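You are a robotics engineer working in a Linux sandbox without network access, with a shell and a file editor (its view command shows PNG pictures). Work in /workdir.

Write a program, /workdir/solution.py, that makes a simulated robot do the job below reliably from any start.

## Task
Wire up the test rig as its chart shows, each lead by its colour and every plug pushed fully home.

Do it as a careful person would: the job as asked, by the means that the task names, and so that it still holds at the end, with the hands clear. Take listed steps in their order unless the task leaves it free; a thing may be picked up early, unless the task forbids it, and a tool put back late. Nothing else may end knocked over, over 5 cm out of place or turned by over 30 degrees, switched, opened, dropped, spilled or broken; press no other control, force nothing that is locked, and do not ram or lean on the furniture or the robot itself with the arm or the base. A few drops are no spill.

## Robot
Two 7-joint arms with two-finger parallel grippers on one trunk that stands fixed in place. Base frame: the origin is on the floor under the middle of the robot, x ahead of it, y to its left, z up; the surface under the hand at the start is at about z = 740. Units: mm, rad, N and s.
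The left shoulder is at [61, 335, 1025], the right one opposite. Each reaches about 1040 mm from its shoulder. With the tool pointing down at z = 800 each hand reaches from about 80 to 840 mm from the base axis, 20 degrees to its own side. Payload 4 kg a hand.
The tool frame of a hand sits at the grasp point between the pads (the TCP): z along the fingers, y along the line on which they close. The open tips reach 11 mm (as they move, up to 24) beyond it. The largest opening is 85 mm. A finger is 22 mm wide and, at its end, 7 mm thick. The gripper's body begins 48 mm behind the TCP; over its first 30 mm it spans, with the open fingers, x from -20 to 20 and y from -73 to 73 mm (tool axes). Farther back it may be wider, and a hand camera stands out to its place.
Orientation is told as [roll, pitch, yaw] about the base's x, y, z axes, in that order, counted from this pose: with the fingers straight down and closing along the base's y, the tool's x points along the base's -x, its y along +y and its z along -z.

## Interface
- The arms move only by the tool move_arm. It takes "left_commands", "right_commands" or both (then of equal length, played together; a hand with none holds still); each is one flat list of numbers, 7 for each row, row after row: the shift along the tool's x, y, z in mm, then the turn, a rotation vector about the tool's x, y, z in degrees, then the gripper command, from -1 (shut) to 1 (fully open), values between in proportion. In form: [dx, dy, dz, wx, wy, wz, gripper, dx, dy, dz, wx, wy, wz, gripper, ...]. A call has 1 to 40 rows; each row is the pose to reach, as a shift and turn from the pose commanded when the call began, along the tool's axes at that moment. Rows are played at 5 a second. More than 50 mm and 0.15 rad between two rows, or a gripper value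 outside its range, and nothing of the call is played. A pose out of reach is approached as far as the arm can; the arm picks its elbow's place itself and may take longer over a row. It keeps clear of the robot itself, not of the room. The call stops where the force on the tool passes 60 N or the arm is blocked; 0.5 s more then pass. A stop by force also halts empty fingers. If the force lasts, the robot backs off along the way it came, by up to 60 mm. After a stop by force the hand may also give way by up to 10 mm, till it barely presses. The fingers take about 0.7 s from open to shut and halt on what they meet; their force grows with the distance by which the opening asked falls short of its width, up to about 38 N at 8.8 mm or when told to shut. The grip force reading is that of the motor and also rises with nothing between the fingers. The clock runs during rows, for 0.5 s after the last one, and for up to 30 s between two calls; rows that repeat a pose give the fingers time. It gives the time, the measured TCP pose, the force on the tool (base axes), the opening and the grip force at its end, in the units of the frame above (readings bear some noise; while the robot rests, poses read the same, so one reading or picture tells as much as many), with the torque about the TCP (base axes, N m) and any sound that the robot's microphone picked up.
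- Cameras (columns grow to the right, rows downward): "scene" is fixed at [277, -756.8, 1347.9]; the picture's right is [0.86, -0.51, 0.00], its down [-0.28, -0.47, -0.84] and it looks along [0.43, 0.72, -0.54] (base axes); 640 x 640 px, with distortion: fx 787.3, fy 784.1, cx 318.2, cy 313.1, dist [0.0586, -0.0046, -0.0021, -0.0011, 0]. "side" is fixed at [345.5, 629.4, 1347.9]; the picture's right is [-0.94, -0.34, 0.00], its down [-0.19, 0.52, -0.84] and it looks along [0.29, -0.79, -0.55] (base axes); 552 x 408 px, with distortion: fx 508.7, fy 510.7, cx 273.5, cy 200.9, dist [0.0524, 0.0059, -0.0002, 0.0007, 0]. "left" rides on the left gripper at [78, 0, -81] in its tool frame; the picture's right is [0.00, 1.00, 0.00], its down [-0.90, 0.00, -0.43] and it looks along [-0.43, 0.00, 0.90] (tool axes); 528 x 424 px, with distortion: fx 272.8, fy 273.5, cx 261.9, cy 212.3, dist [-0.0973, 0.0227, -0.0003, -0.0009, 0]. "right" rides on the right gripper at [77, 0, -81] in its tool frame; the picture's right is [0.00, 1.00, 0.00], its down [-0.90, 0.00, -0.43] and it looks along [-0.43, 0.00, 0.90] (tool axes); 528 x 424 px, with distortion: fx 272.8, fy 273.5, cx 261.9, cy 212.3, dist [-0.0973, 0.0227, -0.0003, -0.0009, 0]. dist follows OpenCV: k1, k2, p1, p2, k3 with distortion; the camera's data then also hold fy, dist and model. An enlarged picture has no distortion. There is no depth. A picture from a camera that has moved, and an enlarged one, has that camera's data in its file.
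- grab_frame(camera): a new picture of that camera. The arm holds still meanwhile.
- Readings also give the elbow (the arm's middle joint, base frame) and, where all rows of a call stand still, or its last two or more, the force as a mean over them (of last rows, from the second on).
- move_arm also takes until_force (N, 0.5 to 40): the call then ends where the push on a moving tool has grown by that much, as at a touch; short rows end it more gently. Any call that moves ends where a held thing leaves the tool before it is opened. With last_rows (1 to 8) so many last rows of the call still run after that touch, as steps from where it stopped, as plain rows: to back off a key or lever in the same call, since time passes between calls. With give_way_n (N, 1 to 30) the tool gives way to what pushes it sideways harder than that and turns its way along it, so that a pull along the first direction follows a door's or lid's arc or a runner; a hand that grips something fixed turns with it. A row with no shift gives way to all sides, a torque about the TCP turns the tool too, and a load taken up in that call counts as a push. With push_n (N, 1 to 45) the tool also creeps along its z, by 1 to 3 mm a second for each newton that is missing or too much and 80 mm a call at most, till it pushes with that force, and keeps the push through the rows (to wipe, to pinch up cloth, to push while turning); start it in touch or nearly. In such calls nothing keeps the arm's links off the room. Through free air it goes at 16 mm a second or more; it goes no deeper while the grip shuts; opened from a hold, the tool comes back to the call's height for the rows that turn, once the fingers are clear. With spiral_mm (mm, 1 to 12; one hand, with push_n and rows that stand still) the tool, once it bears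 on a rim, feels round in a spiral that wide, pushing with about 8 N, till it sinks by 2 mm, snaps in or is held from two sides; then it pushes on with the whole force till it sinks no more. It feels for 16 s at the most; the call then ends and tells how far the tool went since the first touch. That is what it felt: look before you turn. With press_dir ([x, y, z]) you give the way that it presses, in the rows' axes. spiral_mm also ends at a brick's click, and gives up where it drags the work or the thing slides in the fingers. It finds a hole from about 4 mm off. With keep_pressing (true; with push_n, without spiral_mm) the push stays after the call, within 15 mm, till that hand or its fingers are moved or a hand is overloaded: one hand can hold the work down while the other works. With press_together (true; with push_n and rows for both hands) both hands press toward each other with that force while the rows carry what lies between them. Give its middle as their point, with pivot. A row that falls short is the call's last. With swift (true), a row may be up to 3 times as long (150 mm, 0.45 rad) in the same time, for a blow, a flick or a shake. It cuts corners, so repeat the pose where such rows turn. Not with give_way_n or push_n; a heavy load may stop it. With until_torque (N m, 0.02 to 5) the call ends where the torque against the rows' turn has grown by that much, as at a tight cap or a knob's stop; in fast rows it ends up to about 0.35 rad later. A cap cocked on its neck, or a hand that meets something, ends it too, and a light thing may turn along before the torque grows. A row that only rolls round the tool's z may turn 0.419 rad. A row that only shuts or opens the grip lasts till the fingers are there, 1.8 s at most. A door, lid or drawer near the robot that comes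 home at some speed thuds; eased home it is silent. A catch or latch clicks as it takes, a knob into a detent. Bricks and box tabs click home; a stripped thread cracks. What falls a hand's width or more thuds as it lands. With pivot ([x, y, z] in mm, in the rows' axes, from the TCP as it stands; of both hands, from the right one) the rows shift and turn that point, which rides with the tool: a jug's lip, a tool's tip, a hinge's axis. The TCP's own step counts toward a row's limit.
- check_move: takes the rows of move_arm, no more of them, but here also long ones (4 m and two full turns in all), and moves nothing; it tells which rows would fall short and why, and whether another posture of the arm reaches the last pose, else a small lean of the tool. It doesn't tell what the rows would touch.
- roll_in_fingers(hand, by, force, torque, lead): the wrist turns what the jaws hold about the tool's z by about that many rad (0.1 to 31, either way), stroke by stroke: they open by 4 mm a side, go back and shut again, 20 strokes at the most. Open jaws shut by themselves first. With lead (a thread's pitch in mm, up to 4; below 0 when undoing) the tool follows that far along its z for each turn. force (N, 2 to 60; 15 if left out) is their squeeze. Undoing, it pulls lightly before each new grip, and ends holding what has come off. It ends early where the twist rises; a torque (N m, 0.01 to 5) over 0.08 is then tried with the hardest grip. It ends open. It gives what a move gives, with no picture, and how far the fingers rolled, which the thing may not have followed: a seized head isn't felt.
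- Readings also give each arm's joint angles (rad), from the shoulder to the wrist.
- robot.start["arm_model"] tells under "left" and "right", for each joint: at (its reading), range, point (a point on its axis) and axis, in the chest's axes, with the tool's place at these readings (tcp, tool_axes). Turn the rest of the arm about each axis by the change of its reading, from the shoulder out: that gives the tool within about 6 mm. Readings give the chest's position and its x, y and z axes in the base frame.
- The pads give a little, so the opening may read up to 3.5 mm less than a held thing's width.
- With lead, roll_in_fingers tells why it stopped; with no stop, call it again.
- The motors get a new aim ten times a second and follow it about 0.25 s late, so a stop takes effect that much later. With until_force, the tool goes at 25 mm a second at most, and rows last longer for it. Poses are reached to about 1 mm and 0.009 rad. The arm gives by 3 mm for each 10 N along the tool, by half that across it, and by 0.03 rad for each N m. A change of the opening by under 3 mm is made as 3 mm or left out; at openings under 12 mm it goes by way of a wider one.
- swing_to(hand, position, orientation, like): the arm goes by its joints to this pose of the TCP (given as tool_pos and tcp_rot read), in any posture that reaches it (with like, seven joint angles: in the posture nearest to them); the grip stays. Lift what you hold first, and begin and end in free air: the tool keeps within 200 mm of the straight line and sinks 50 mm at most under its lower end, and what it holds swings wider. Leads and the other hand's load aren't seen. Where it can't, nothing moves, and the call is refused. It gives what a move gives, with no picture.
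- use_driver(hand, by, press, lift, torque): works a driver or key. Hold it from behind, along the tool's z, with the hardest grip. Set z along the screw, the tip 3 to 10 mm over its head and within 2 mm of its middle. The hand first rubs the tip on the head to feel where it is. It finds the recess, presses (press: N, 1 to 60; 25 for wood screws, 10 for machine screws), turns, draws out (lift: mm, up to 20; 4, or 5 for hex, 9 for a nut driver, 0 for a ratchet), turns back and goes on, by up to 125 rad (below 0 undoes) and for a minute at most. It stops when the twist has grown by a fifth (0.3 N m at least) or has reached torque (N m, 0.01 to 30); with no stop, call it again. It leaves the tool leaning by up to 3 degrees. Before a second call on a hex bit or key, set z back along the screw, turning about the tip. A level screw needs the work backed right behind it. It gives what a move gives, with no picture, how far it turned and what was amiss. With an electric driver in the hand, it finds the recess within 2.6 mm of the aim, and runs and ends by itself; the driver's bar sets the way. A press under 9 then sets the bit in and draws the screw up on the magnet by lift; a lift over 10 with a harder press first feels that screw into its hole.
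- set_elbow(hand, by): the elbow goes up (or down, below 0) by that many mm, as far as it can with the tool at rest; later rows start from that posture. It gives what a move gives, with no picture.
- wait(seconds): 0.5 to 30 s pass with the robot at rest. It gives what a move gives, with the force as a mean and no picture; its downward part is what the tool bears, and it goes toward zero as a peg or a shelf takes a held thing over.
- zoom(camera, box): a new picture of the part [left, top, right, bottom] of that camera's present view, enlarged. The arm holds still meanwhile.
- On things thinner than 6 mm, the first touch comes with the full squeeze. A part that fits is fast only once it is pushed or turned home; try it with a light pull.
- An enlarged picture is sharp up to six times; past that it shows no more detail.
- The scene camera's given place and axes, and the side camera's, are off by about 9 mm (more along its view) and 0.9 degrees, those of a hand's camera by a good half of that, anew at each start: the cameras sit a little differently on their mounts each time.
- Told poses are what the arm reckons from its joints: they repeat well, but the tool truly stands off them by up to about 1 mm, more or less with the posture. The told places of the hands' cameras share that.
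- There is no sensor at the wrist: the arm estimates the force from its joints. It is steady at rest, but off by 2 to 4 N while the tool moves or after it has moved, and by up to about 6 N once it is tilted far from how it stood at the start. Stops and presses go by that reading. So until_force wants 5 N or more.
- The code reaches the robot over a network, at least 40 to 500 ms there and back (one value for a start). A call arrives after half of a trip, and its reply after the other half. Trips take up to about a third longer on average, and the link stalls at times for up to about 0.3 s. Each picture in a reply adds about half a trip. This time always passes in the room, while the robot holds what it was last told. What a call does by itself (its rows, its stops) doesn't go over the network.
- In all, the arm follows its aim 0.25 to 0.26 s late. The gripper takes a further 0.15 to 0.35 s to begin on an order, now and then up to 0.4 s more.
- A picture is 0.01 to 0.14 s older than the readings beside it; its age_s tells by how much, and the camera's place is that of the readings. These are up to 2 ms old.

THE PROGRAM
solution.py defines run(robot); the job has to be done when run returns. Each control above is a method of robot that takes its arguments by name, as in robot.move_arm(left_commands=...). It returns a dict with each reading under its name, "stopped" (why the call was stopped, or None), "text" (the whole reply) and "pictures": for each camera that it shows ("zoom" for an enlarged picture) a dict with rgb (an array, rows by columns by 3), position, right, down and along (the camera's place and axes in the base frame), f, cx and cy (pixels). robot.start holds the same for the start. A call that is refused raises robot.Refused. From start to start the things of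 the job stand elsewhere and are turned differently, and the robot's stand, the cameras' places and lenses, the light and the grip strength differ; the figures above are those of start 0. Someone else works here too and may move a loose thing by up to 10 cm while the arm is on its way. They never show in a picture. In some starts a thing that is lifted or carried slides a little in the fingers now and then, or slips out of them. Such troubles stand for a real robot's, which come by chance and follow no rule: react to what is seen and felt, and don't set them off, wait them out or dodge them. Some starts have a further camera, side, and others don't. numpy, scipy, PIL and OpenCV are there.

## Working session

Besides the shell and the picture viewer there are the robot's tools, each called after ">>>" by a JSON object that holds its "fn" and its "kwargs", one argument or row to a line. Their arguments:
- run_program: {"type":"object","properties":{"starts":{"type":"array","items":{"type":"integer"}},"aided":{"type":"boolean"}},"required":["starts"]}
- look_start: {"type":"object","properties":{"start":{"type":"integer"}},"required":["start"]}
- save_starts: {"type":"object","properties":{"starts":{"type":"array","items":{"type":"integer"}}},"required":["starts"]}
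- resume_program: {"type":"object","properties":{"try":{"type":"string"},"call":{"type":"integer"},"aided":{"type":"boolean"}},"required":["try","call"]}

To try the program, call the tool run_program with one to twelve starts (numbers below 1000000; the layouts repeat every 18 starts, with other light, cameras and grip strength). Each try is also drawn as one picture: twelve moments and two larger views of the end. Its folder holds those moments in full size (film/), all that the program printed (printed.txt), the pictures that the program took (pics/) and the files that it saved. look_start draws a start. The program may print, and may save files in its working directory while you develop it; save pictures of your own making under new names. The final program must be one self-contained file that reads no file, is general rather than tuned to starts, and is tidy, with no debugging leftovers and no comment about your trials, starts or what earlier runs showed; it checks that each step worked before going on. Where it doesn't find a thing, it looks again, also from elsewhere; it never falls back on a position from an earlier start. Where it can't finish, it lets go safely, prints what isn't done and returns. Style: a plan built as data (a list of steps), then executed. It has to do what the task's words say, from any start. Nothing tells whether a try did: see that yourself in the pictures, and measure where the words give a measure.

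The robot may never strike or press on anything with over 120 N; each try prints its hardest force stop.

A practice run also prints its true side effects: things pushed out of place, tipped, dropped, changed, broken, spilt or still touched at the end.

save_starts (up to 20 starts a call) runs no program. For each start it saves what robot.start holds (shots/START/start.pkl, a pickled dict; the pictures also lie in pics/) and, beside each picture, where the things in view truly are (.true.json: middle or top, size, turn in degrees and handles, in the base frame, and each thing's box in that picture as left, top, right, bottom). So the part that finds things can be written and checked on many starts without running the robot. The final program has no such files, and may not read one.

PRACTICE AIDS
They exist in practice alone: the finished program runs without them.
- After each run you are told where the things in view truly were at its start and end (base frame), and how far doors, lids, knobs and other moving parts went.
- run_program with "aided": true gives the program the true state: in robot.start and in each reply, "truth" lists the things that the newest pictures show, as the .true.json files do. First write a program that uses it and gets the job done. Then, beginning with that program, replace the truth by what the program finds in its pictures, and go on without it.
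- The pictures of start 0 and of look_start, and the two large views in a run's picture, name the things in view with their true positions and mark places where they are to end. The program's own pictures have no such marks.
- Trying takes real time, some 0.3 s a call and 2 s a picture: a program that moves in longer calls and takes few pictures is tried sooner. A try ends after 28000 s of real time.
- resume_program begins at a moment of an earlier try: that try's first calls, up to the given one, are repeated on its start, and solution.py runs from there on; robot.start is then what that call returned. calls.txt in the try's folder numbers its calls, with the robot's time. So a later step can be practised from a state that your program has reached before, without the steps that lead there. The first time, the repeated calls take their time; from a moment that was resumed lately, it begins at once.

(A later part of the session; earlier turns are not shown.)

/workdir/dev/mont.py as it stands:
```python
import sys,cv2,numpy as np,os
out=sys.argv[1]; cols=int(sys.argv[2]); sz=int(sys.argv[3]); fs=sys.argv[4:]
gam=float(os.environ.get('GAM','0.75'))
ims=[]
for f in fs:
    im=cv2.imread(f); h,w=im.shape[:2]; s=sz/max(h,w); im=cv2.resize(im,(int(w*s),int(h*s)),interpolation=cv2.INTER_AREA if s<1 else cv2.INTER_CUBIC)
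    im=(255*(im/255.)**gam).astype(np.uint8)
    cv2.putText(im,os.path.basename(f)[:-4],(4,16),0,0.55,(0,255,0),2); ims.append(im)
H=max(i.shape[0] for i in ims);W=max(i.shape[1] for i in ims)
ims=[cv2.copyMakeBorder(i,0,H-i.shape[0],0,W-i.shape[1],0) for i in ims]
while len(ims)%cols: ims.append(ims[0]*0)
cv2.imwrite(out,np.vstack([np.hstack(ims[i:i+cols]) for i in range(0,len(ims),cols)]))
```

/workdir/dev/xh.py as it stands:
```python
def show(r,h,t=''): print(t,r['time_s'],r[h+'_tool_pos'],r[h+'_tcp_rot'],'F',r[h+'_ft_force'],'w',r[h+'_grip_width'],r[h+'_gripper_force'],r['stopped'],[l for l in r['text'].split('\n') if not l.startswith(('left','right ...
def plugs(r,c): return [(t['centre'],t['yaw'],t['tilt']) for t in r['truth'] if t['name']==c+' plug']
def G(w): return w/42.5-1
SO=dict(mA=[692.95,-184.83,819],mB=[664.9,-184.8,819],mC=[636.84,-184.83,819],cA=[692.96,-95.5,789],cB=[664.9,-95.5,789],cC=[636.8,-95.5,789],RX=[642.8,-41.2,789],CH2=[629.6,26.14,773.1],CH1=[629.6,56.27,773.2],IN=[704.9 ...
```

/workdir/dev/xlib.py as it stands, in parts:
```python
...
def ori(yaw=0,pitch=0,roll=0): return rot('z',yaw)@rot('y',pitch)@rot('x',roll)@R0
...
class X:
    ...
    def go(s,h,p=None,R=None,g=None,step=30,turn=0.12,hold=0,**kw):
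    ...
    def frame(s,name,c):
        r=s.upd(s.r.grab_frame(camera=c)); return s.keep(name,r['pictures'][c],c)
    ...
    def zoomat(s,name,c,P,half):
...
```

>>> {"fn": "run_program", "kwargs": {
  "starts": [0],
  "aided": true
}}

```text
start 0: the program ran to its end; ended at 69 s after 53 calls; force stops 0; side effects: none; picture: runs/007_start0/film.png
truly, at the start (base frame, mm): blue lead middle [808.0, -359.0, 743.0]; blue plug middle [824.0, -283.0, 745.0], turned -27.0 degrees; blue plug middle [862.0, -302.0, 745.0], turned -27.0 degrees; yellow lead middle [668.0, -389.0, 743.0]; yellow plug middle [677.0, -311.0, 745.0], turned -22.0 degrees; yellow plug middle [716.0, -326.0, 745.0], turned -22.0 degrees; orange lead middle [471.0, -233.0, 743.0]; orange plug middle [481.0, -156.0, 745.0], turned -23.0 degrees; orange plug middle [519.0, -172.0, 745.0], turned -23.0 degrees; green lead middle [711.0, 235.0, 742.0]; green plug middle [672.0, 171.0, 743.0], turned -14.0 degrees; green plug middle [713.0, 161.0, 743.0], turned -14.0 degrees; purple lead middle [468.0, 144.0, 742.0]; purple plug middle [488.0, 73.0, 743.0], turned 32.0 degrees; purple plug middle [523.0, 95.0, 743.0], turned 32.0 degrees
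truly, at the end (base frame, mm): blue lead middle [808.0, -359.0, 743.0]; blue plug middle [824.0, -283.0, 745.0], turned -27.0 degrees; blue plug middle [862.0, -302.0, 745.0], turned -27.0 degrees; yellow lead middle [668.0, -389.0, 743.0]; yellow plug middle [677.0, -311.0, 745.0], turned -22.0 degrees; yellow plug middle [716.0, -326.0, 745.0], turned -22.0 degrees; orange lead middle [691.0, -200.0, 857.0]; orange plug middle [637.0, -184.0, 824.0], turned 82.0 degrees; orange plug middle [686.0, -228.0, 769.0], turned 23.0 degrees; green lead middle [711.0, 235.0, 742.0]; green plug middle [672.0, 171.0, 743.0], turned -14.0 degrees; green plug middle [713.0, 161.0, 743.0], turned -14.0 degrees; purple lead middle [468.0, 144.0, 742.0]; purple plug middle [488.0, 73.0, 743.0], turned 32.0 degrees; purple plug middle [523.0, 95.0, 743.0], turned 32.0 degrees; wiring chart middle [919.0, 17.0, 873.0], turned -85.0 degrees
 0.0 0.0 4.0 [617.3, -184.6, 849.0] [0.005, -0.693, -0.004] F [6.5, 3.7, -7.1] 10.4 []
  0.4 0.1 6.0 [617.2, -184.5, 849.0] [-0.002, -0.695, 0.003] F [6.5, 3.3, -9.0] 10.4 []
  0.9 0.1 8.0 [617.2, -184.7, 850.0] [0.005, -0.694, 0.002] F [6.3, 3.6, -9.9] 10.4 []
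  1.4 0.3 10.0 [620.0, -185.2, 860.9] [0.005, -0.717, -0.008] F [1.7, 1.5, -0.7] 10.4 ['heard: pop']
relax [617.6, -184.9, 860.3] [0.002, -0.703, -0.003] F [5.5, 2.8, -1.0] 10.4 []
[([637.0, -185.0, 835.0], 88.0, 2), ([687.0, -226.0, 778.0], 29.0, 27)]
hover [617.1, -185.1, 868.1] [0.0, -0.698, -0.003] F [1.4, 1.1, -2.4] 10.4 []
[([636.0, -185.0, 843.0], 88.0, 2), ([687.0, -226.0, 778.0], 29.0, 27)]
  0.0 0.0 -4.0 [617.1, -185.4, 864.4] [0.0, -0.698, -0.003] F [2.5, 2.1, -1.6] 10.4 []
  0.0 0.3 -8.0 [617.8, -184.8, 860.5] [0.0, -0.702, -0.004] F [3.4, 1.7, 0.0] 10.4 []
  -0.7 0.0 -12.0 [618.1, -184.6, 858.5] [-0.002, -0.702, -0.004] F [4.6, 1.9, 1.1] 10.4 []
  -1.7 -0.5 -16.0 [617.1, -184.6, 855.2] [0.003, -0.695, 0.002] F [3.8, 2.4, 2.1] 10.4 []
  -1.7 -1.0 -20.0 [617.1, -184.5, 854.1] [-0.002, -0.704, 0.002] F [0.8, 3.2, 6.5] 10.4 []
  -1.7 -1.6 -24.0 [616.9, -184.4, 853.0] [0.005, -0.701, -0.008] F [-0.2, 3.8, 11.3] 10.4 []
relax [617.0, -184.4, 853.1] [0.002, -0.7, -0.003] F [2.9, 4.2, -1.8] 10.4 []
[([637.0, -184.0, 828.0], 88.0, 2), ([687.0, -226.0, 778.0], 29.0, 27)]
open [616.7, -185.5, 852.6] [0.003, -0.7, -0.003] F [1.7, 2.1, -1.9] 22.1 []
[([637.0, -184.0, 828.0], 87.0, 1), ([687.0, -226.0, 778.0], 31.0, 28)]
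shut [629.2, -184.8, 878.4] [0.003, -0.7, -0.003] F [2.6, 0.5, -3.2] 3.2 []
[([637.0, -184.0, 828.0], 86.0, 2), ([687.0, -226.0, 778.0], 28.0, 28)]
  0.0 0.0 -3.0 [629.5, -184.9, 877.3] [0.005, -0.704, -0.005] F [2.4, 1.2, 0.5] 3.2 []
  -0.3 0.1 -6.0 [630.2, -184.8, 876.4] [0.002, -0.7, -0.004] F [1.0, 2.0, 4.6] 3.2 []
  -1.3 0.1 -9.0 [630.0, -184.3, 875.4] [0.003, -0.704, -0.003] F [1.0, 1.7, 5.9] 3.2 []
  -2.1 -0.4 -12.0 [629.5, -184.7, 874.9] [0.002, -0.707, -0.004] F [1.7, 2.0, 8.8] 3.2 []
  -2.4 -0.5 -15.0 [629.6, -184.6, 873.3] [0.0, -0.7, 0.002] F [1.0, 0.9, 11.6] 3.2 []
  -2.8 -0.7 -18.0 [628.6, -184.5, 869.8] [0.005, -0.698, 0.0] F [1.2, 1.0, 10.5] 3.2 ['heard: snap']
relax [629.6, -184.3, 872.1] [0.005, -0.7, -0.005] F [-0.2, 2.5, 1.6] 3.2 []
STOP right None [ 629.  -184.1  873.3] [ 629.83958624 -184.83        869.8       ] []
open [629.0, -184.1, 873.3] [0.005, -0.7, -0.005] F [1.7, 2.9, -2.5] 22.1 []
[([637.0, -184.0, 824.0], 82.0, 1), ([686.0, -228.0, 769.0], 23.0, 28)]
```

```bash
cd /workdir; R=$(ls -d runs/*|tail -1); head -32 $R/printed.txt | cut -c1-160; python3 dev/mont.py tmp/m.png 3 400 $R/h?.png
```

```text
hover [616.9, -184.8, 864.5] [0.0, -0.698, -0.001] F [1.0, 0.9, -0.4] 10.4 []
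[([636.0, -185.0, 839.0], 90.0, 1), ([687.0, -218.0, 797.0], 40.0, 27)]
  0.0 0.0 -2.0 [616.9, -184.9, 862.5] [-0.002, -0.698, -0.001] F [1.0, 1.7, 0.0] 10.4 []
  0.0 0.1 -4.0 [617.4, -184.5, 860.8] [0.0, -0.7, -0.002] F [1.5, 2.3, 0.8] 10.4 []
  -0.5 -0.2 -6.0 [617.3, -184.5, 860.7] [0.002, -0.703, -0.002] F [1.9, 3.2, 2.6] 10.4 []
  -0.9 -0.5 -8.0 [617.4, -184.3, 860.4] [0.002, -0.702, 0.0] F [3.3, 3.5, 4.0] 10.4 []
  -1.4 -1.0 -10.0 [617.2, -184.4, 858.1] [0.003, -0.702, -0.002] F [4.2, 4.7, 3.6] 10.4 []
  -1.7 -1.4 -12.0 [616.9, -184.4, 855.5] [0.002, -0.689, 0.003] F [4.8, 5.3, 3.0] 10.4 []
  -1.7 -1.8 -14.0 [616.5, -184.1, 855.3] [-0.002, -0.698, -0.002] F [3.8, 5.4, 5.1] 10.4 []
  -1.3 -2.5 -16.0 [616.2, -184.0, 854.7] [-0.002, -0.7, 0.0] F [1.4, 4.9, 8.2] 10.4 []
  -0.6 -3.3 -18.0 [616.4, -184.7, 853.7] [0.007, -0.702, -0.005] F [0.0, 5.3, 9.5] 10.4 []
  -0.1 -3.4 -20.0 [617.5, -184.8, 853.3] [0.0, -0.702, 0.004] F [0.6, 4.9, 11.8] 10.4 []
  -0.7 -3.4 -22.0 [617.8, -184.5, 852.8] [-0.005, -0.701, 0.0] F [1.9, 4.9, 14.3] 10.4 []
  -1.6 -3.7 -24.0 [617.9, -184.6, 848.8] [0.004, -0.697, -0.002] F [4.2, 4.9, 10.6] 10.4 ['heard: snap']
relax [617.7, -184.5, 848.8] [0.003, -0.7, -0.002] F [4.8, 2.8, -1.1] 10.4 []
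[([637.0, -184.0, 824.0], 89.0, 2), ([685.0, -224.0, 783.0], 39.0, 27)]
  0.0 0.0 2.0 [617.7, -184.5, 848.8] [0.003, -0.698, -0.004] F [6.3, 3.1, -4.1] 10.4 []
  0.0 0.0 4.0 [617.3, -184.6, 849.0] [0.005, -0.693, -0.004] F [6.5, 3.7, -7.1] 10.4 []
  0.4 0.1 6.0 [617.2, -184.5, 849.0] [-0.002, -0.695, 0.003] F [6.5, 3.3, -9.0] 10.4 []
  0.9 0.1 8.0 [617.2, -184.7, 850.0] [0.005, -0.694, 0.002] F [6.3, 3.6, -9.9] 10.4 []
  1.4 0.3 10.0 [620.0, -185.2, 860.9] [0.005, -0.717, -0.008] F [1.7, 1.5, -0.7] 10.4 ['heard: pop']
relax [617.6, -184.9, 860.3] [0.002, -0.703, -0.003] F [5.5, 2.8, -1.0] 10.4 []
[([637.0, -185.0, 835.0], 88.0, 2), ([687.0, -226.0, 778.0], 29.0, 27)]
hover [617.1, -185.1, 868.1] [0.0, -0.698, -0.003] F [1.4, 1.1, -2.4] 10.4 []
[([636.0, -185.0, 843.0], 88.0, 2), ([687.0, -226.0, 778.0], 29.0, 27)]
  0.0 0.0 -4.0 [617.1, -185.4, 864.4] [0.0, -0.698, -0.003] F [2.5, 2.1, -1.6] 10.4 []
  0.0 0.3 -8.0 [617.8, -184.8, 860.5] [0.0, -0.702, -0.004] F [3.4, 1.7, 0.0] 10.4 []
  -0.7 0.0 -12.0 [618.1, -184.6, 858.5] [-0.002, -0.702, -0.004] F [4.6, 1.9, 1.1] 10.4 []
  -1.7 -0.5 -16.0 [617.1, -184.6, 855.2] [0.003, -0.695, 0.002] F [3.8, 2.4, 2.1] 10.4 []
  -1.7 -1.0 -20.0 [617.1, -184.5, 854.1] [-0.002, -0.704, 0.002] F [0.8, 3.2, 6.5] 10.4 []
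  -1.7 -1.6 -24.0 [616.9, -184.4, 853.0] [0.005, -0.701, -0.008] F [-0.2, 3.8, 11.3] 10.4 []
relax [617.0, -184.4, 853.1] [0.002, -0.7, -0.003] F [2.9, 4.2, -1.8] 10.4 []
```

```bash
cd /workdir/dev; cat > e7.py <<'EOF'
def run(robot):
    x=X(robot)
    for h,col,c,yaw,sg,Lu in (('right','blue',[843,-292.5,740],-27,1,120),('left','green',[692.5,166,740],-14,-1,114),('right','orange',[500,-164,740],-23,1,120),('left','purple',[505.5,84,740],32,-1,114)):
        a=sg*np.array([-np.sin(np.radians(yaw)),np.cos(np.radians(yaw)),0]); c=np.array(c,float)-a*Lu
        th=-35 if col in('blue','green') else -10
        R=ori(yaw,th); p=c-R@[11,0,24]
        x.go(h,[p[0]-60,p[1],950],R,g=G(24))
        x.go(h,p+[0,0,5],hold=2); x.frame(col+'0',h)
        x.go(h,p+[0,0,-6],step=1,until_force=5)
        x.go(h,x.cmd[h][0]+[0,0,0.3],hold=1)
        show(x.go(h,g=-1,hold=4),h,'grip'); x.frame(col+'1',h)
        x.go(h,p+[-30,0,200],step=15)
        x.go(h,[480,-sg*120,960],ori(0,th),hold=8)
        show(x.last,h,'up');x.zoomat(col+'2','scene',[480,-sg*120,900],120);print(plugs(x.last,col));x.zoomat(col+'3','side',[480,-sg*120,900],100);print(plugs(x.last,col))
        x.go(h,[450,-sg*350,800],ori(0,th));x.go(h,g=G(30),hold=3);x.go(h,[450,-sg*300,1000])
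    r=robot.check_move(left_commands=[0,0,0,0,0,170,1,-900,0,0,0,0,170,1]); print({k:v for k,v in r.items()})
EOF
cat xlib.py xh.py e7.py > ../solution.py
```

```text
(no output)
```

>>> {"fn": "run_program", "kwargs": {
  "starts": [0],
  "aided": true
}}

```text
start 0: the program ran to its end; ended at 101 s after 57 calls; force stops 0; side effects: none; picture: runs/008_start0/film.png
truly, at the start (base frame, mm): blue lead middle [808.0, -359.0, 743.0]; blue plug middle [824.0, -283.0, 745.0], turned -27.0 degrees; blue plug middle [862.0, -302.0, 745.0], turned -27.0 degrees; yellow lead middle [668.0, -389.0, 743.0]; yellow plug middle [677.0, -311.0, 745.0], turned -22.0 degrees; yellow plug middle [716.0, -326.0, 745.0], turned -22.0 degrees; orange lead middle [471.0, -233.0, 743.0]; orange plug middle [481.0, -156.0, 745.0], turned -23.0 degrees; orange plug middle [519.0, -172.0, 745.0], turned -23.0 degrees; green lead middle [711.0, 235.0, 742.0]; green plug middle [672.0, 171.0, 743.0], turned -14.0 degrees; green plug middle [713.0, 161.0, 743.0], turned -14.0 degrees; purple lead middle [468.0, 144.0, 742.0]; purple plug middle [488.0, 73.0, 743.0], turned 32.0 degrees; purple plug middle [523.0, 95.0, 743.0], turned 32.0 degrees
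truly, at the end (base frame, mm): blue lead middle [356.0, -349.0, 743.0]; blue plug middle [407.0, -287.0, 745.0], turned -55.0 degrees; blue plug middle [433.0, -332.0, 745.0], turned -59.0 degrees; yellow lead middle [668.0, -389.0, 743.0]; yellow plug middle [677.0, -311.0, 745.0], turned -22.0 degrees; yellow plug middle [716.0, -326.0, 745.0], turned -22.0 degrees; orange lead middle [490.0, -377.0, 744.0]; orange plug middle [551.0, -421.0, 745.0], turned 67.0 degrees; orange plug middle [559.0, -408.0, 746.0], turned 52.0 degrees; green lead middle [479.0, 272.0, 742.0]; green plug middle [466.0, 205.0, 743.0], turned 10.0 degrees; green plug middle [495.0, 199.0, 743.0], turned -3.0 degrees; purple lead middle [454.0, 310.0, 744.0]; purple plug middle [445.0, 235.0, 743.0], turned 11.0 degrees; purple plug middle [490.0, 245.0, 744.0], turned 9.0 degrees; rear wing middle [649.0, 455.0, 751.0], turned 0.0 degrees
from here)', 'truth': [{'name': 'blue lead', 'centre': [356.0, -349.0, 743.0], 'corners': [[309.0, -356.0, 742.0], [326.0, -381.0, 743.0], [418.0, -342.0, 745.0], [392.0, -298.0, 745.0]], 'top_z': 746.0}, {'name': 'blue plug', 'centre': [407.0, -287.0, 745.0], 'size': [10.0, 10.0, 37.0], 'yaw': -55.0, 'tilt': 90, 'foot_top_z': [740.0, 751.0]}, {'name': 'blue plug', 'centre': [433.0, -332.0, 745.0], 'size': [10.0, 10.0, 37.0], 'yaw': -59.0, 'tilt': 90, 'foot_top_z': [740.0, 750.0]}, {'name': 'yellow lead', 'centre': [668.0, -389.0, 743.0], 'corners': [[638.0, -427.0, 742.0], [663.0, -436.0, 742.0], [709.0, -344.0, 745.0], [670.0, -328.0, 745.0]], 'top_z': 746.0}, {'name': 'yellow plug', 'centre': [677.0, -311.0, 745.0], 'size': [10.0, 10.0, 37.0], 'yaw': -22.0, 'tilt': 90, 'foot_top_z': [740.0, 750.0]}, {'name': 'yellow plug', 'centre': [716.0, -326.0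, 745.0], 'size': [10.0, 10.0, 37.0], 'yaw': -22.0, 'tilt': 90, 'foot_top_z': [740.0, 750.0]}, {'name': 'orange lead', 'centre': [490.0, -377.0, 744.0], 'corners': [[444.0, -365.0, 742.0], [534.0, -414.0, 745.0], [545.0, -396.0, 745.0], [457.0, -342.0, 742.0]], 'top_z': 746.0}, {'name': 'orange plug', 'centre': [551.0, -421.0, 745.0], 'size': [10.0, 10.0, 37.0], 'yaw': 67.0, 'tilt': 90, 'foot_top_z': [740.0, 751.0]}, {'name': 'orange plug', 'centre': [559.0, -408.0, 746.0], 'size': [10.0, 10.0, 37.0], 'yaw': 52.0, 'tilt': 92, 'foot_top_z': [740.0, 752.0]}, {'name': 'green lead', 'centre': [479.0, 272.0, 742.0], 'corners': [[463.0, 219.0, 743.0], [496.0, 213.0, 743.0], [497.0, 313.0, 742.0], [462.0, 312.0, 741.0]], 'top_z': 744.0}, {'name': 'green plug', 'centre': [466.0, 205.0, 743.0], 'size': [11.0, 7.0, 28.0], 'yaw': 10.0, 'tilt': 90, 'foot_top_z': [740.0, 747.0]}, {'name': 'green plug', 'centre': [495.0, 199.0, 743.0], 'size': [11.0, 7.0, 28.0], 'yaw': -3.0, 'tilt': 90, 'foot_top_z': [740.0, 747.0]}, {'name': 'purple lead', 'centre': [454.0, 310.0, 744.0], 'corners': [[428.0, 348.0, 742.0], [443.0, 248.0, 743.0], [487.0, 259.0, 744.0], [460.0, 352.0, 745.0]], 'top_z': 746.0}, {'name': 'purple plug', 'centre': [445.0, 235.0, 743.0], 'size': [11.0, 7.0, 28.0], 'yaw': 11.0, 'tilt': 90, 'foot_top_z': [740.0, 747.0]}, {'name': 'purple plug', 'centre': [490.0, 245.0, 744.0], 'size': [11.0, 7.0, 28.0], 'yaw': 9.0, 'tilt': 88, 'foot_top_z': [740.0, 748.0]}, {'name': 'motor heatsink', 'centre': [560.0, 450.0, 749.0], 'size': [30.0, 30.0, 17.0], 'yaw': -90.0, 'tilt': 0, 'foot_top_z': [740.0, 757.0]}], 'pictures': {}}
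```

```bash
cd /workdir; R=$(ls -d runs/*|tail -1); grep -v STOP $R/printed.txt | cut -c1-160|head -12; python3 dev/mont.py tmp/m.png 4 400 $R/{blue,green,orange,purple}?.png
```

```text
grip 11.2 [784.1, -397.7, 766.4] [0.002, -0.611, -0.473] F [1.3, 1.5, 0.5] w 3.2 37.7 None []
up 19.8 [480.4, -120.1, 958.6] [-0.002, -0.614, -0.002] F [2.9, 1.6, -1.8] w 2.9 37.9 None []
[([476.0, -121.0, 807.0], 0.0, 4), ([515.0, -121.0, 815.0], 0.0, 4)]
[([476.0, -121.0, 807.0], 0.0, 4), ([515.0, -121.0, 815.0], 0.0, 4)]
grip 38.5 [715.9, 277.7, 766.3] [-0.003, -0.614, -0.244] F [-3.7, -0.4, 0.2] w 0.3 37.0 None []
up 46.1 [480.2, 119.8, 959.7] [0.004, -0.608, -0.002] F [-2.3, -0.1, -0.8] w 0.3 36.2 None []
[([471.0, 115.0, 815.0], 11.0, 1), ([503.0, 120.0, 815.0], 1.0, 1)]
[([471.0, 115.0, 815.0], 11.0, 1), ([503.0, 120.0, 815.0], 1.0, 1)]
grip 63.0 [459.5, -276.3, 766.4] [0.002, -0.174, -0.401] F [1.0, 2.9, 0.3] w 3.2 37.3 None []
up 70.0 [479.6, -119.4, 958.7] [0.0, -0.175, -0.002] F [1.6, 0.8, -1.8] w 2.9 38.1 None []
[([481.0, -119.0, 801.0], 0.0, 7), ([512.0, -120.0, 814.0], 0.0, 6)]
[([481.0, -119.0, 801.0], 0.0, 7), ([512.0, -119.0, 814.0], 0.0, 6)]
```

View /workdir/tmp/m.png

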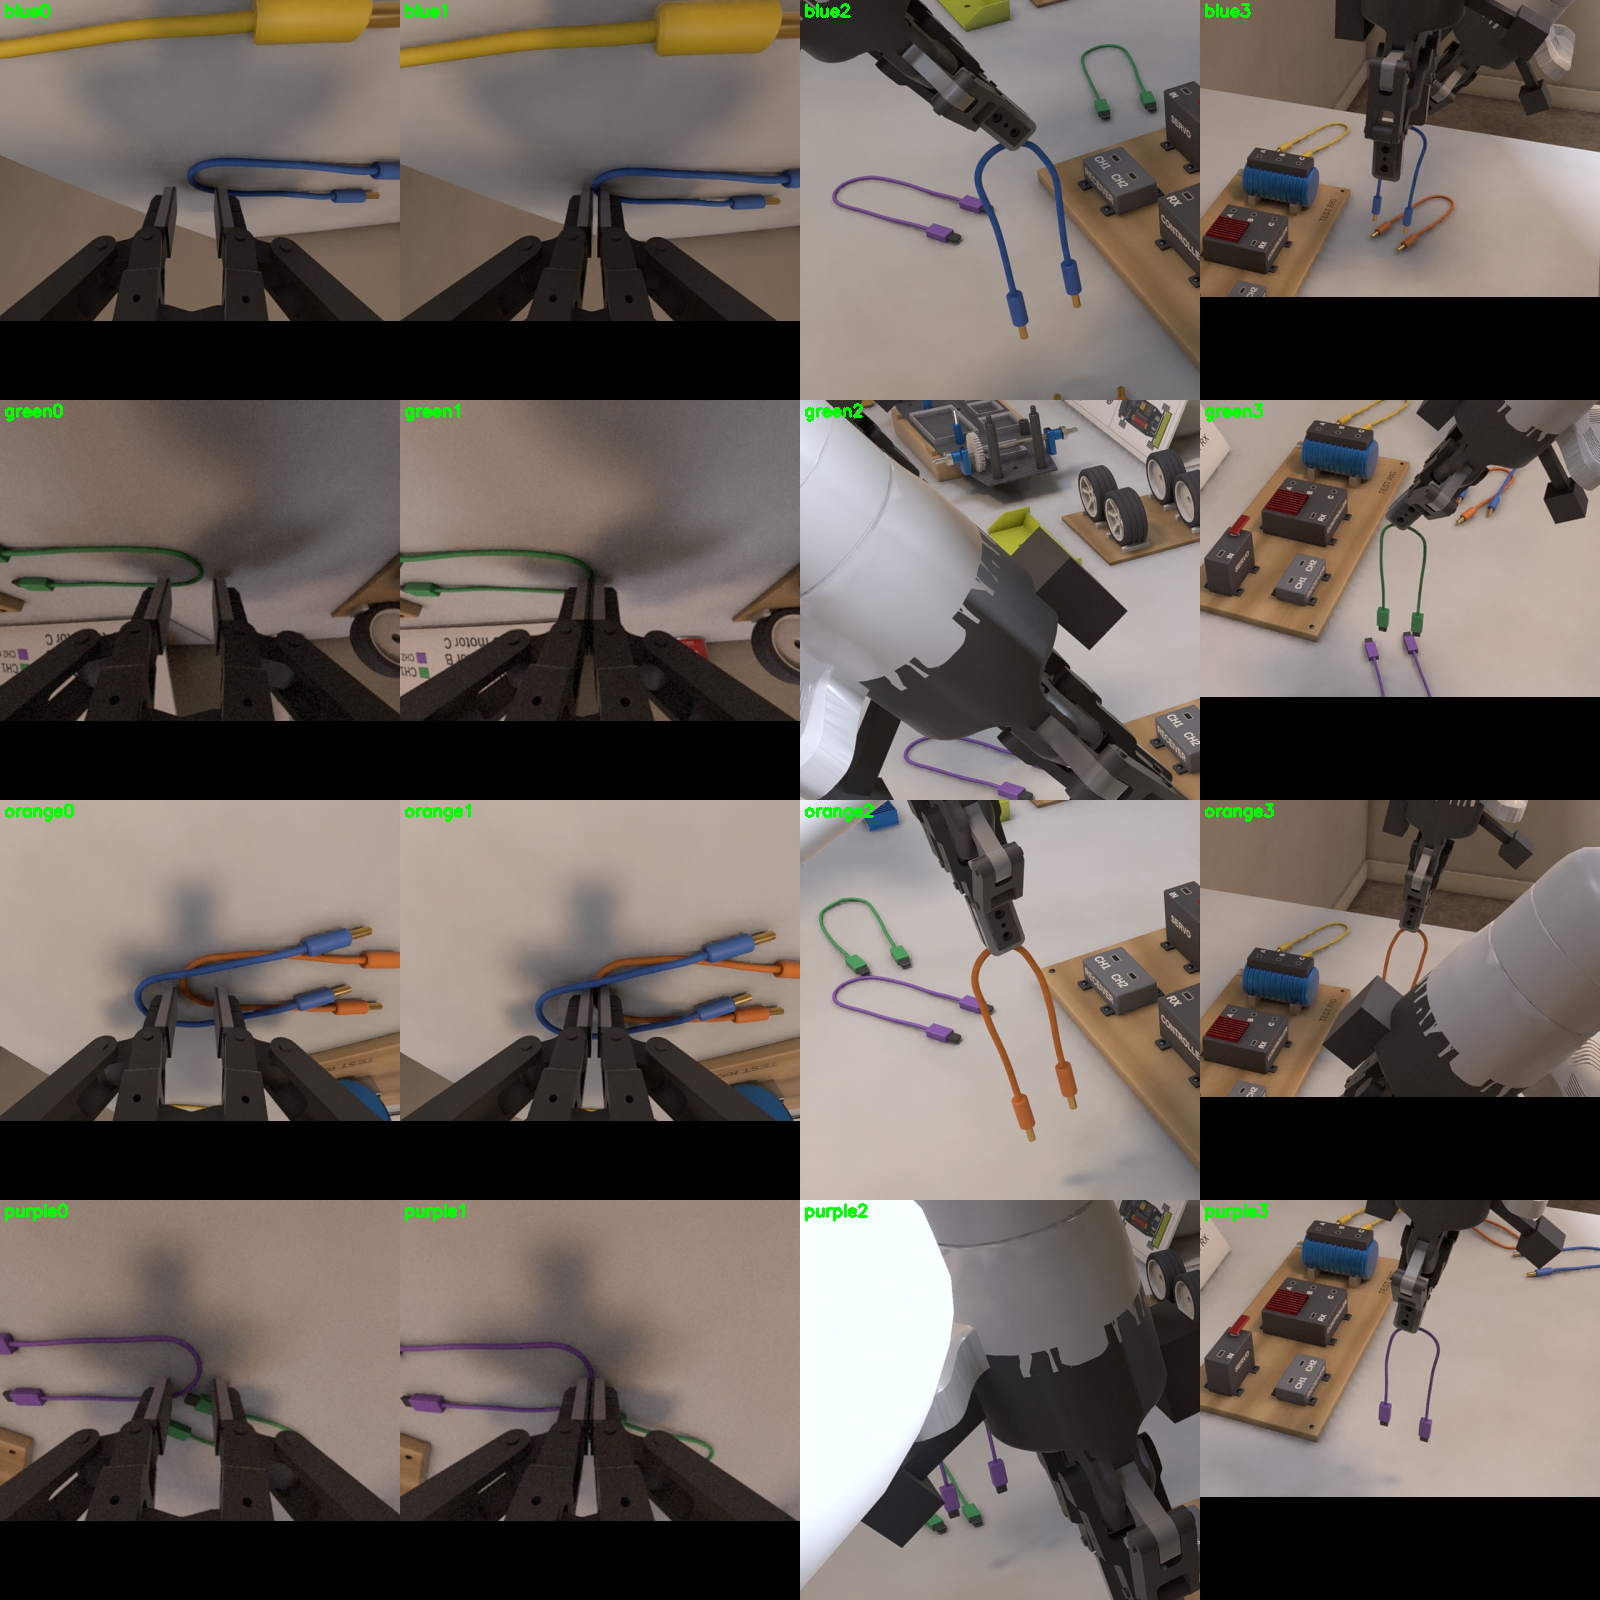

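```bash
cd /workdir/dev; cat > c1.py <<'EOF'
import pickle,json,glob,numpy as np,cv2
from scipy.spatial.transform import Rotation as Rot
np.set_printoptions(precision=2,suppress=True,linewidth=200)
R0=np.diag([-1.,1,-1])
D={}
for i in range(18):
    s=pickle.load(open(f'../shots/{i}/start.pkl','rb'))
    for c,p in s['pictures'].items():
        rgb=p['rgb'].astype(np.float32)
        if c in('left','right') and i<6:
            R=Rot.from_euler('xyz',s[c+'_tcp_rot']).as_matrix()@R0
            print(i,c,R.T@(p['position']-s[c+'_tool_pos']),(R.T@p['along']*100),p['cx'],p['cy'])
        hsv=cv2.cvtColor(rgb/255,cv2.COLOR_RGB2HSV)
        g=hsv[...,1]<0.3; g&=hsv[...,2]>np.percentile(hsv[...,2],60); w=np.median(rgb[g],axis=0); w/=w.mean()
        D.setdefault('white',[]).append(np.r_[w,np.median(hsv[...,2][g])])
        hs=cv2.cvtColor(rgb/w/255,cv2.COLOR_RGB2HSV)
        for t in json.load(open(f'../shots/{i}/pics/000_{c}.true.json'))['things']:
            if 'plug' in t['name'] and 'box' in t and c in('scene','side'):
                l,tp,r,b=t['box']
                if l<0 or tp<0: continue
                x=hs[tp:b,l:r].reshape(-1,3)
                if len(x)<150: continue
                x=x[np.argsort(-x[:,1]*x[:,2])[:len(x)//6]]
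                D.setdefault(t['name'],[]).append(np.median(x,axis=0))
for k,v in D.items(): print(k,len(v));print(np.percentile(v,[0,5,50,95,100],axis=0).T)
for f in glob.glob('../runs/003_start0/[lr][034].pkl'):
    p=pickle.load(open(f,'rb'));pos,R=p['pose'][p['hand']];print(p['hand'],R.T@(p['position']-pos),R.T@p['along']*100)
p=pickle.load(open('../runs/003_start0/r00.pkl','rb'));rgb=p['rgb'].astype(np.float32);w=rgb[300:350,20:60].mean((0,1)) if 0 else rgb[280:300,300:400].mean((0,1));w/=w.mean()
hs=cv2.cvtColor(rgb/w/255,cv2.COLOR_RGB2HSV);print('wood',np.percentile(hs[20:220,360:460].reshape(-1,3),[1,50,99],axis=0).T);print('motor',np.percentile(hs[40:200,255:290].reshape(-1,3),[1,50,99],axis=0).T)
EOF
python3 c1.py
```

```text
0 right [ 77.54  -0.6  -81.36] [-43.02   0.    90.28] 261.9 212.3
0 left [ 77.5   -0.14 -82.2 ] [-43.05  -0.05  90.26] 261.9 212.3
1 right [ 75.7   -0.41 -81.6 ] [-43.08  -0.05  90.24] 261.9 212.3
1 left [ 75.94  -0.25 -82.65] [-42.96  -0.13  90.31] 261.9 212.3
2 right [ 77.89  -0.84 -81.59] [-43.06  -0.    90.26] 261.9 212.3
2 left [ 77.4   -0.35 -82.8 ] [-43.14   0.17  90.21] 261.9 212.3
3 right [ 77.84   0.76 -81.75] [-42.87  -0.02  90.35] 261.9 212.3
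3 left [ 77.6   0.3 -82.8] [-42.88   0.04  90.34] 261.9 212.3
4 right [ 77.82  -0.3  -81.48] [-43.15  -0.06  90.21] 261.9 212.3
4 left [ 77.4    0.05 -82.3 ] [-43.18   0.05  90.19] 261.9 212.3
5 right [ 76.2   -0.85 -81.5 ] [-43.24   0.12  90.17] 261.9 212.3
5 left [ 76.7  -0.6 -82.4] [-43.11   0.19  90.23] 261.9 212.3
white 72
[[0.98 1.05 1.11 1.16 1.17]
 [0.96 0.97 0.98 1.   1.  ]
 [0.84 0.86 0.9  0.96 1.02]
 [0.42 0.53 0.63 0.74 0.87]]
blue plug 41
[[221.49 222.15 223.81 225.12 225.46]
 [  0.58   0.6    0.65   0.71   0.73]
 [  0.33   0.37   0.45   0.61   0.63]]
yellow plug 43
[[44.03 44.65 46.28 47.66 48.34]
 [ 0.66  0.68  0.73  0.79  0.8 ]
 [ 0.44  0.47  0.57  0.69  0.73]]
orange plug 50
[[18.97 19.61 21.5  22.38 23.23]
 [ 0.64  0.68  0.75  0.79  0.8 ]
 [ 0.4   0.47  0.59  0.7   0.74]]
purple plug 40
[[255.76 257.93 263.1  268.03 271.91]
 [  0.51   0.52   0.55   0.59   0.63]
 [  0.34   0.43   0.5    0.61   0.65]]
green plug 32
[[137.57 139.15 143.21 147.79 148.91]
 [  0.57   0.57   0.59   0.62   0.62]
 [  0.25   0.26   0.35   0.41   0.44]]
left [ 76.93  -0.3  -82.28] [-42.93  -0.05  90.32]
left [ 77.92  -0.3  -82.53] [-42.99   0.05  90.28]
left [ 77.12  -0.45 -81.81] [-43.05   0.13  90.26]
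right [ 77.37  -0.51 -81.62] [-43.01   0.03  90.28]
right [ 77.7    0.05 -82.  ] [-43.02  -0.08  90.27]
wood [[28.87 32.07 35.24]
 [ 0.46  0.5   0.61]
 [ 0.23  0.28  0.33]]
motor [[205.53 212.91 218.35]
 [  0.28   0.79   0.94]
 [  0.12   0.23   0.32]]
```

```bash
cd /workdir/dev; cat > c2.py <<'EOF'
import pickle,numpy as np,cv2
def proj(p,P):
    v=(P-p['position'])@np.array([p['right'],p['down'],p['along']]).T
    x=v[...,0]/v[...,2];y=v[...,1]/v[...,2];k=p.get('dist',np.zeros(5));r=x*x+y*y;s=1+k[0]*r+k[1]*r*r
    return np.stack([p['cx']+p['f']*(x*s+2*k[2]*x*y+k[3]*(r+2*x*x)),p['cy']+p.get('fy',p['f'])*(y*s+k[2]*(r+2*y*y)+2*k[3]*x*y)],-1).astype(np.float32)
cal=pickle.load(open('cal0.pkl','rb'))
from scipy.spatial.transform import Rotation as Rot
def fix(p):
    h=p['hand'];k=0 if h=='left' else 6;R=p['pose'][h][1];p=dict(p);p['position']=p['position']+R@cal[k:k+3]
    Q=R@Rot.from_rotvec(cal[k+3:k+6]/100).as_matrix()@R.T
    for a in('right','down','along'):p[a]=Q@p[a]
    return p
c=np.array([919,17,740.]);y=np.radians(5);ex=np.array([np.cos(y),np.sin(y),0]);ey=np.array([-np.sin(y),np.cos(y),0])
out=[]
for f in ['../runs/004_start0/a8.pkl','../runs/005_start0/green2.pkl']:
    p=fix(pickle.load(open(f,'rb')))
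    for ang in (62,):
        foot=c-ex*96.5;up=ex*np.cos(np.radians(ang))+np.array([0,0,np.sin(np.radians(ang))])
        U,V=np.meshgrid(np.arange(250,-250,-.625),np.arange(325,-25,-.625))
        m=proj(p,foot+U[...,None]*ey+V[...,None]*up)
        im=cv2.remap(p['rgb'],m,None,cv2.INTER_CUBIC)[:,:,::-1].copy()
        for u in range(-200,201,50): cv2.line(im,(int((250-u)*1.6),0),(int((250-u)*1.6),560),(0,0,255),1);cv2.putText(im,str(u),(int((250-u)*1.6),12),0,.4,(0,255,255))
        for v in range(0,301,50): cv2.line(im,(0,int((325-v)*1.6)),(800,int((325-v)*1.6)),(0,0,255),1);cv2.putText(im,str(v),(0,int((325-v)*1.6)),0,.4,(0,255,255))
        out.append(im)
cv2.imwrite('../tmp/m.png',np.hstack(out))
EOF
python3 c2.py
```

```text
(no output)
```

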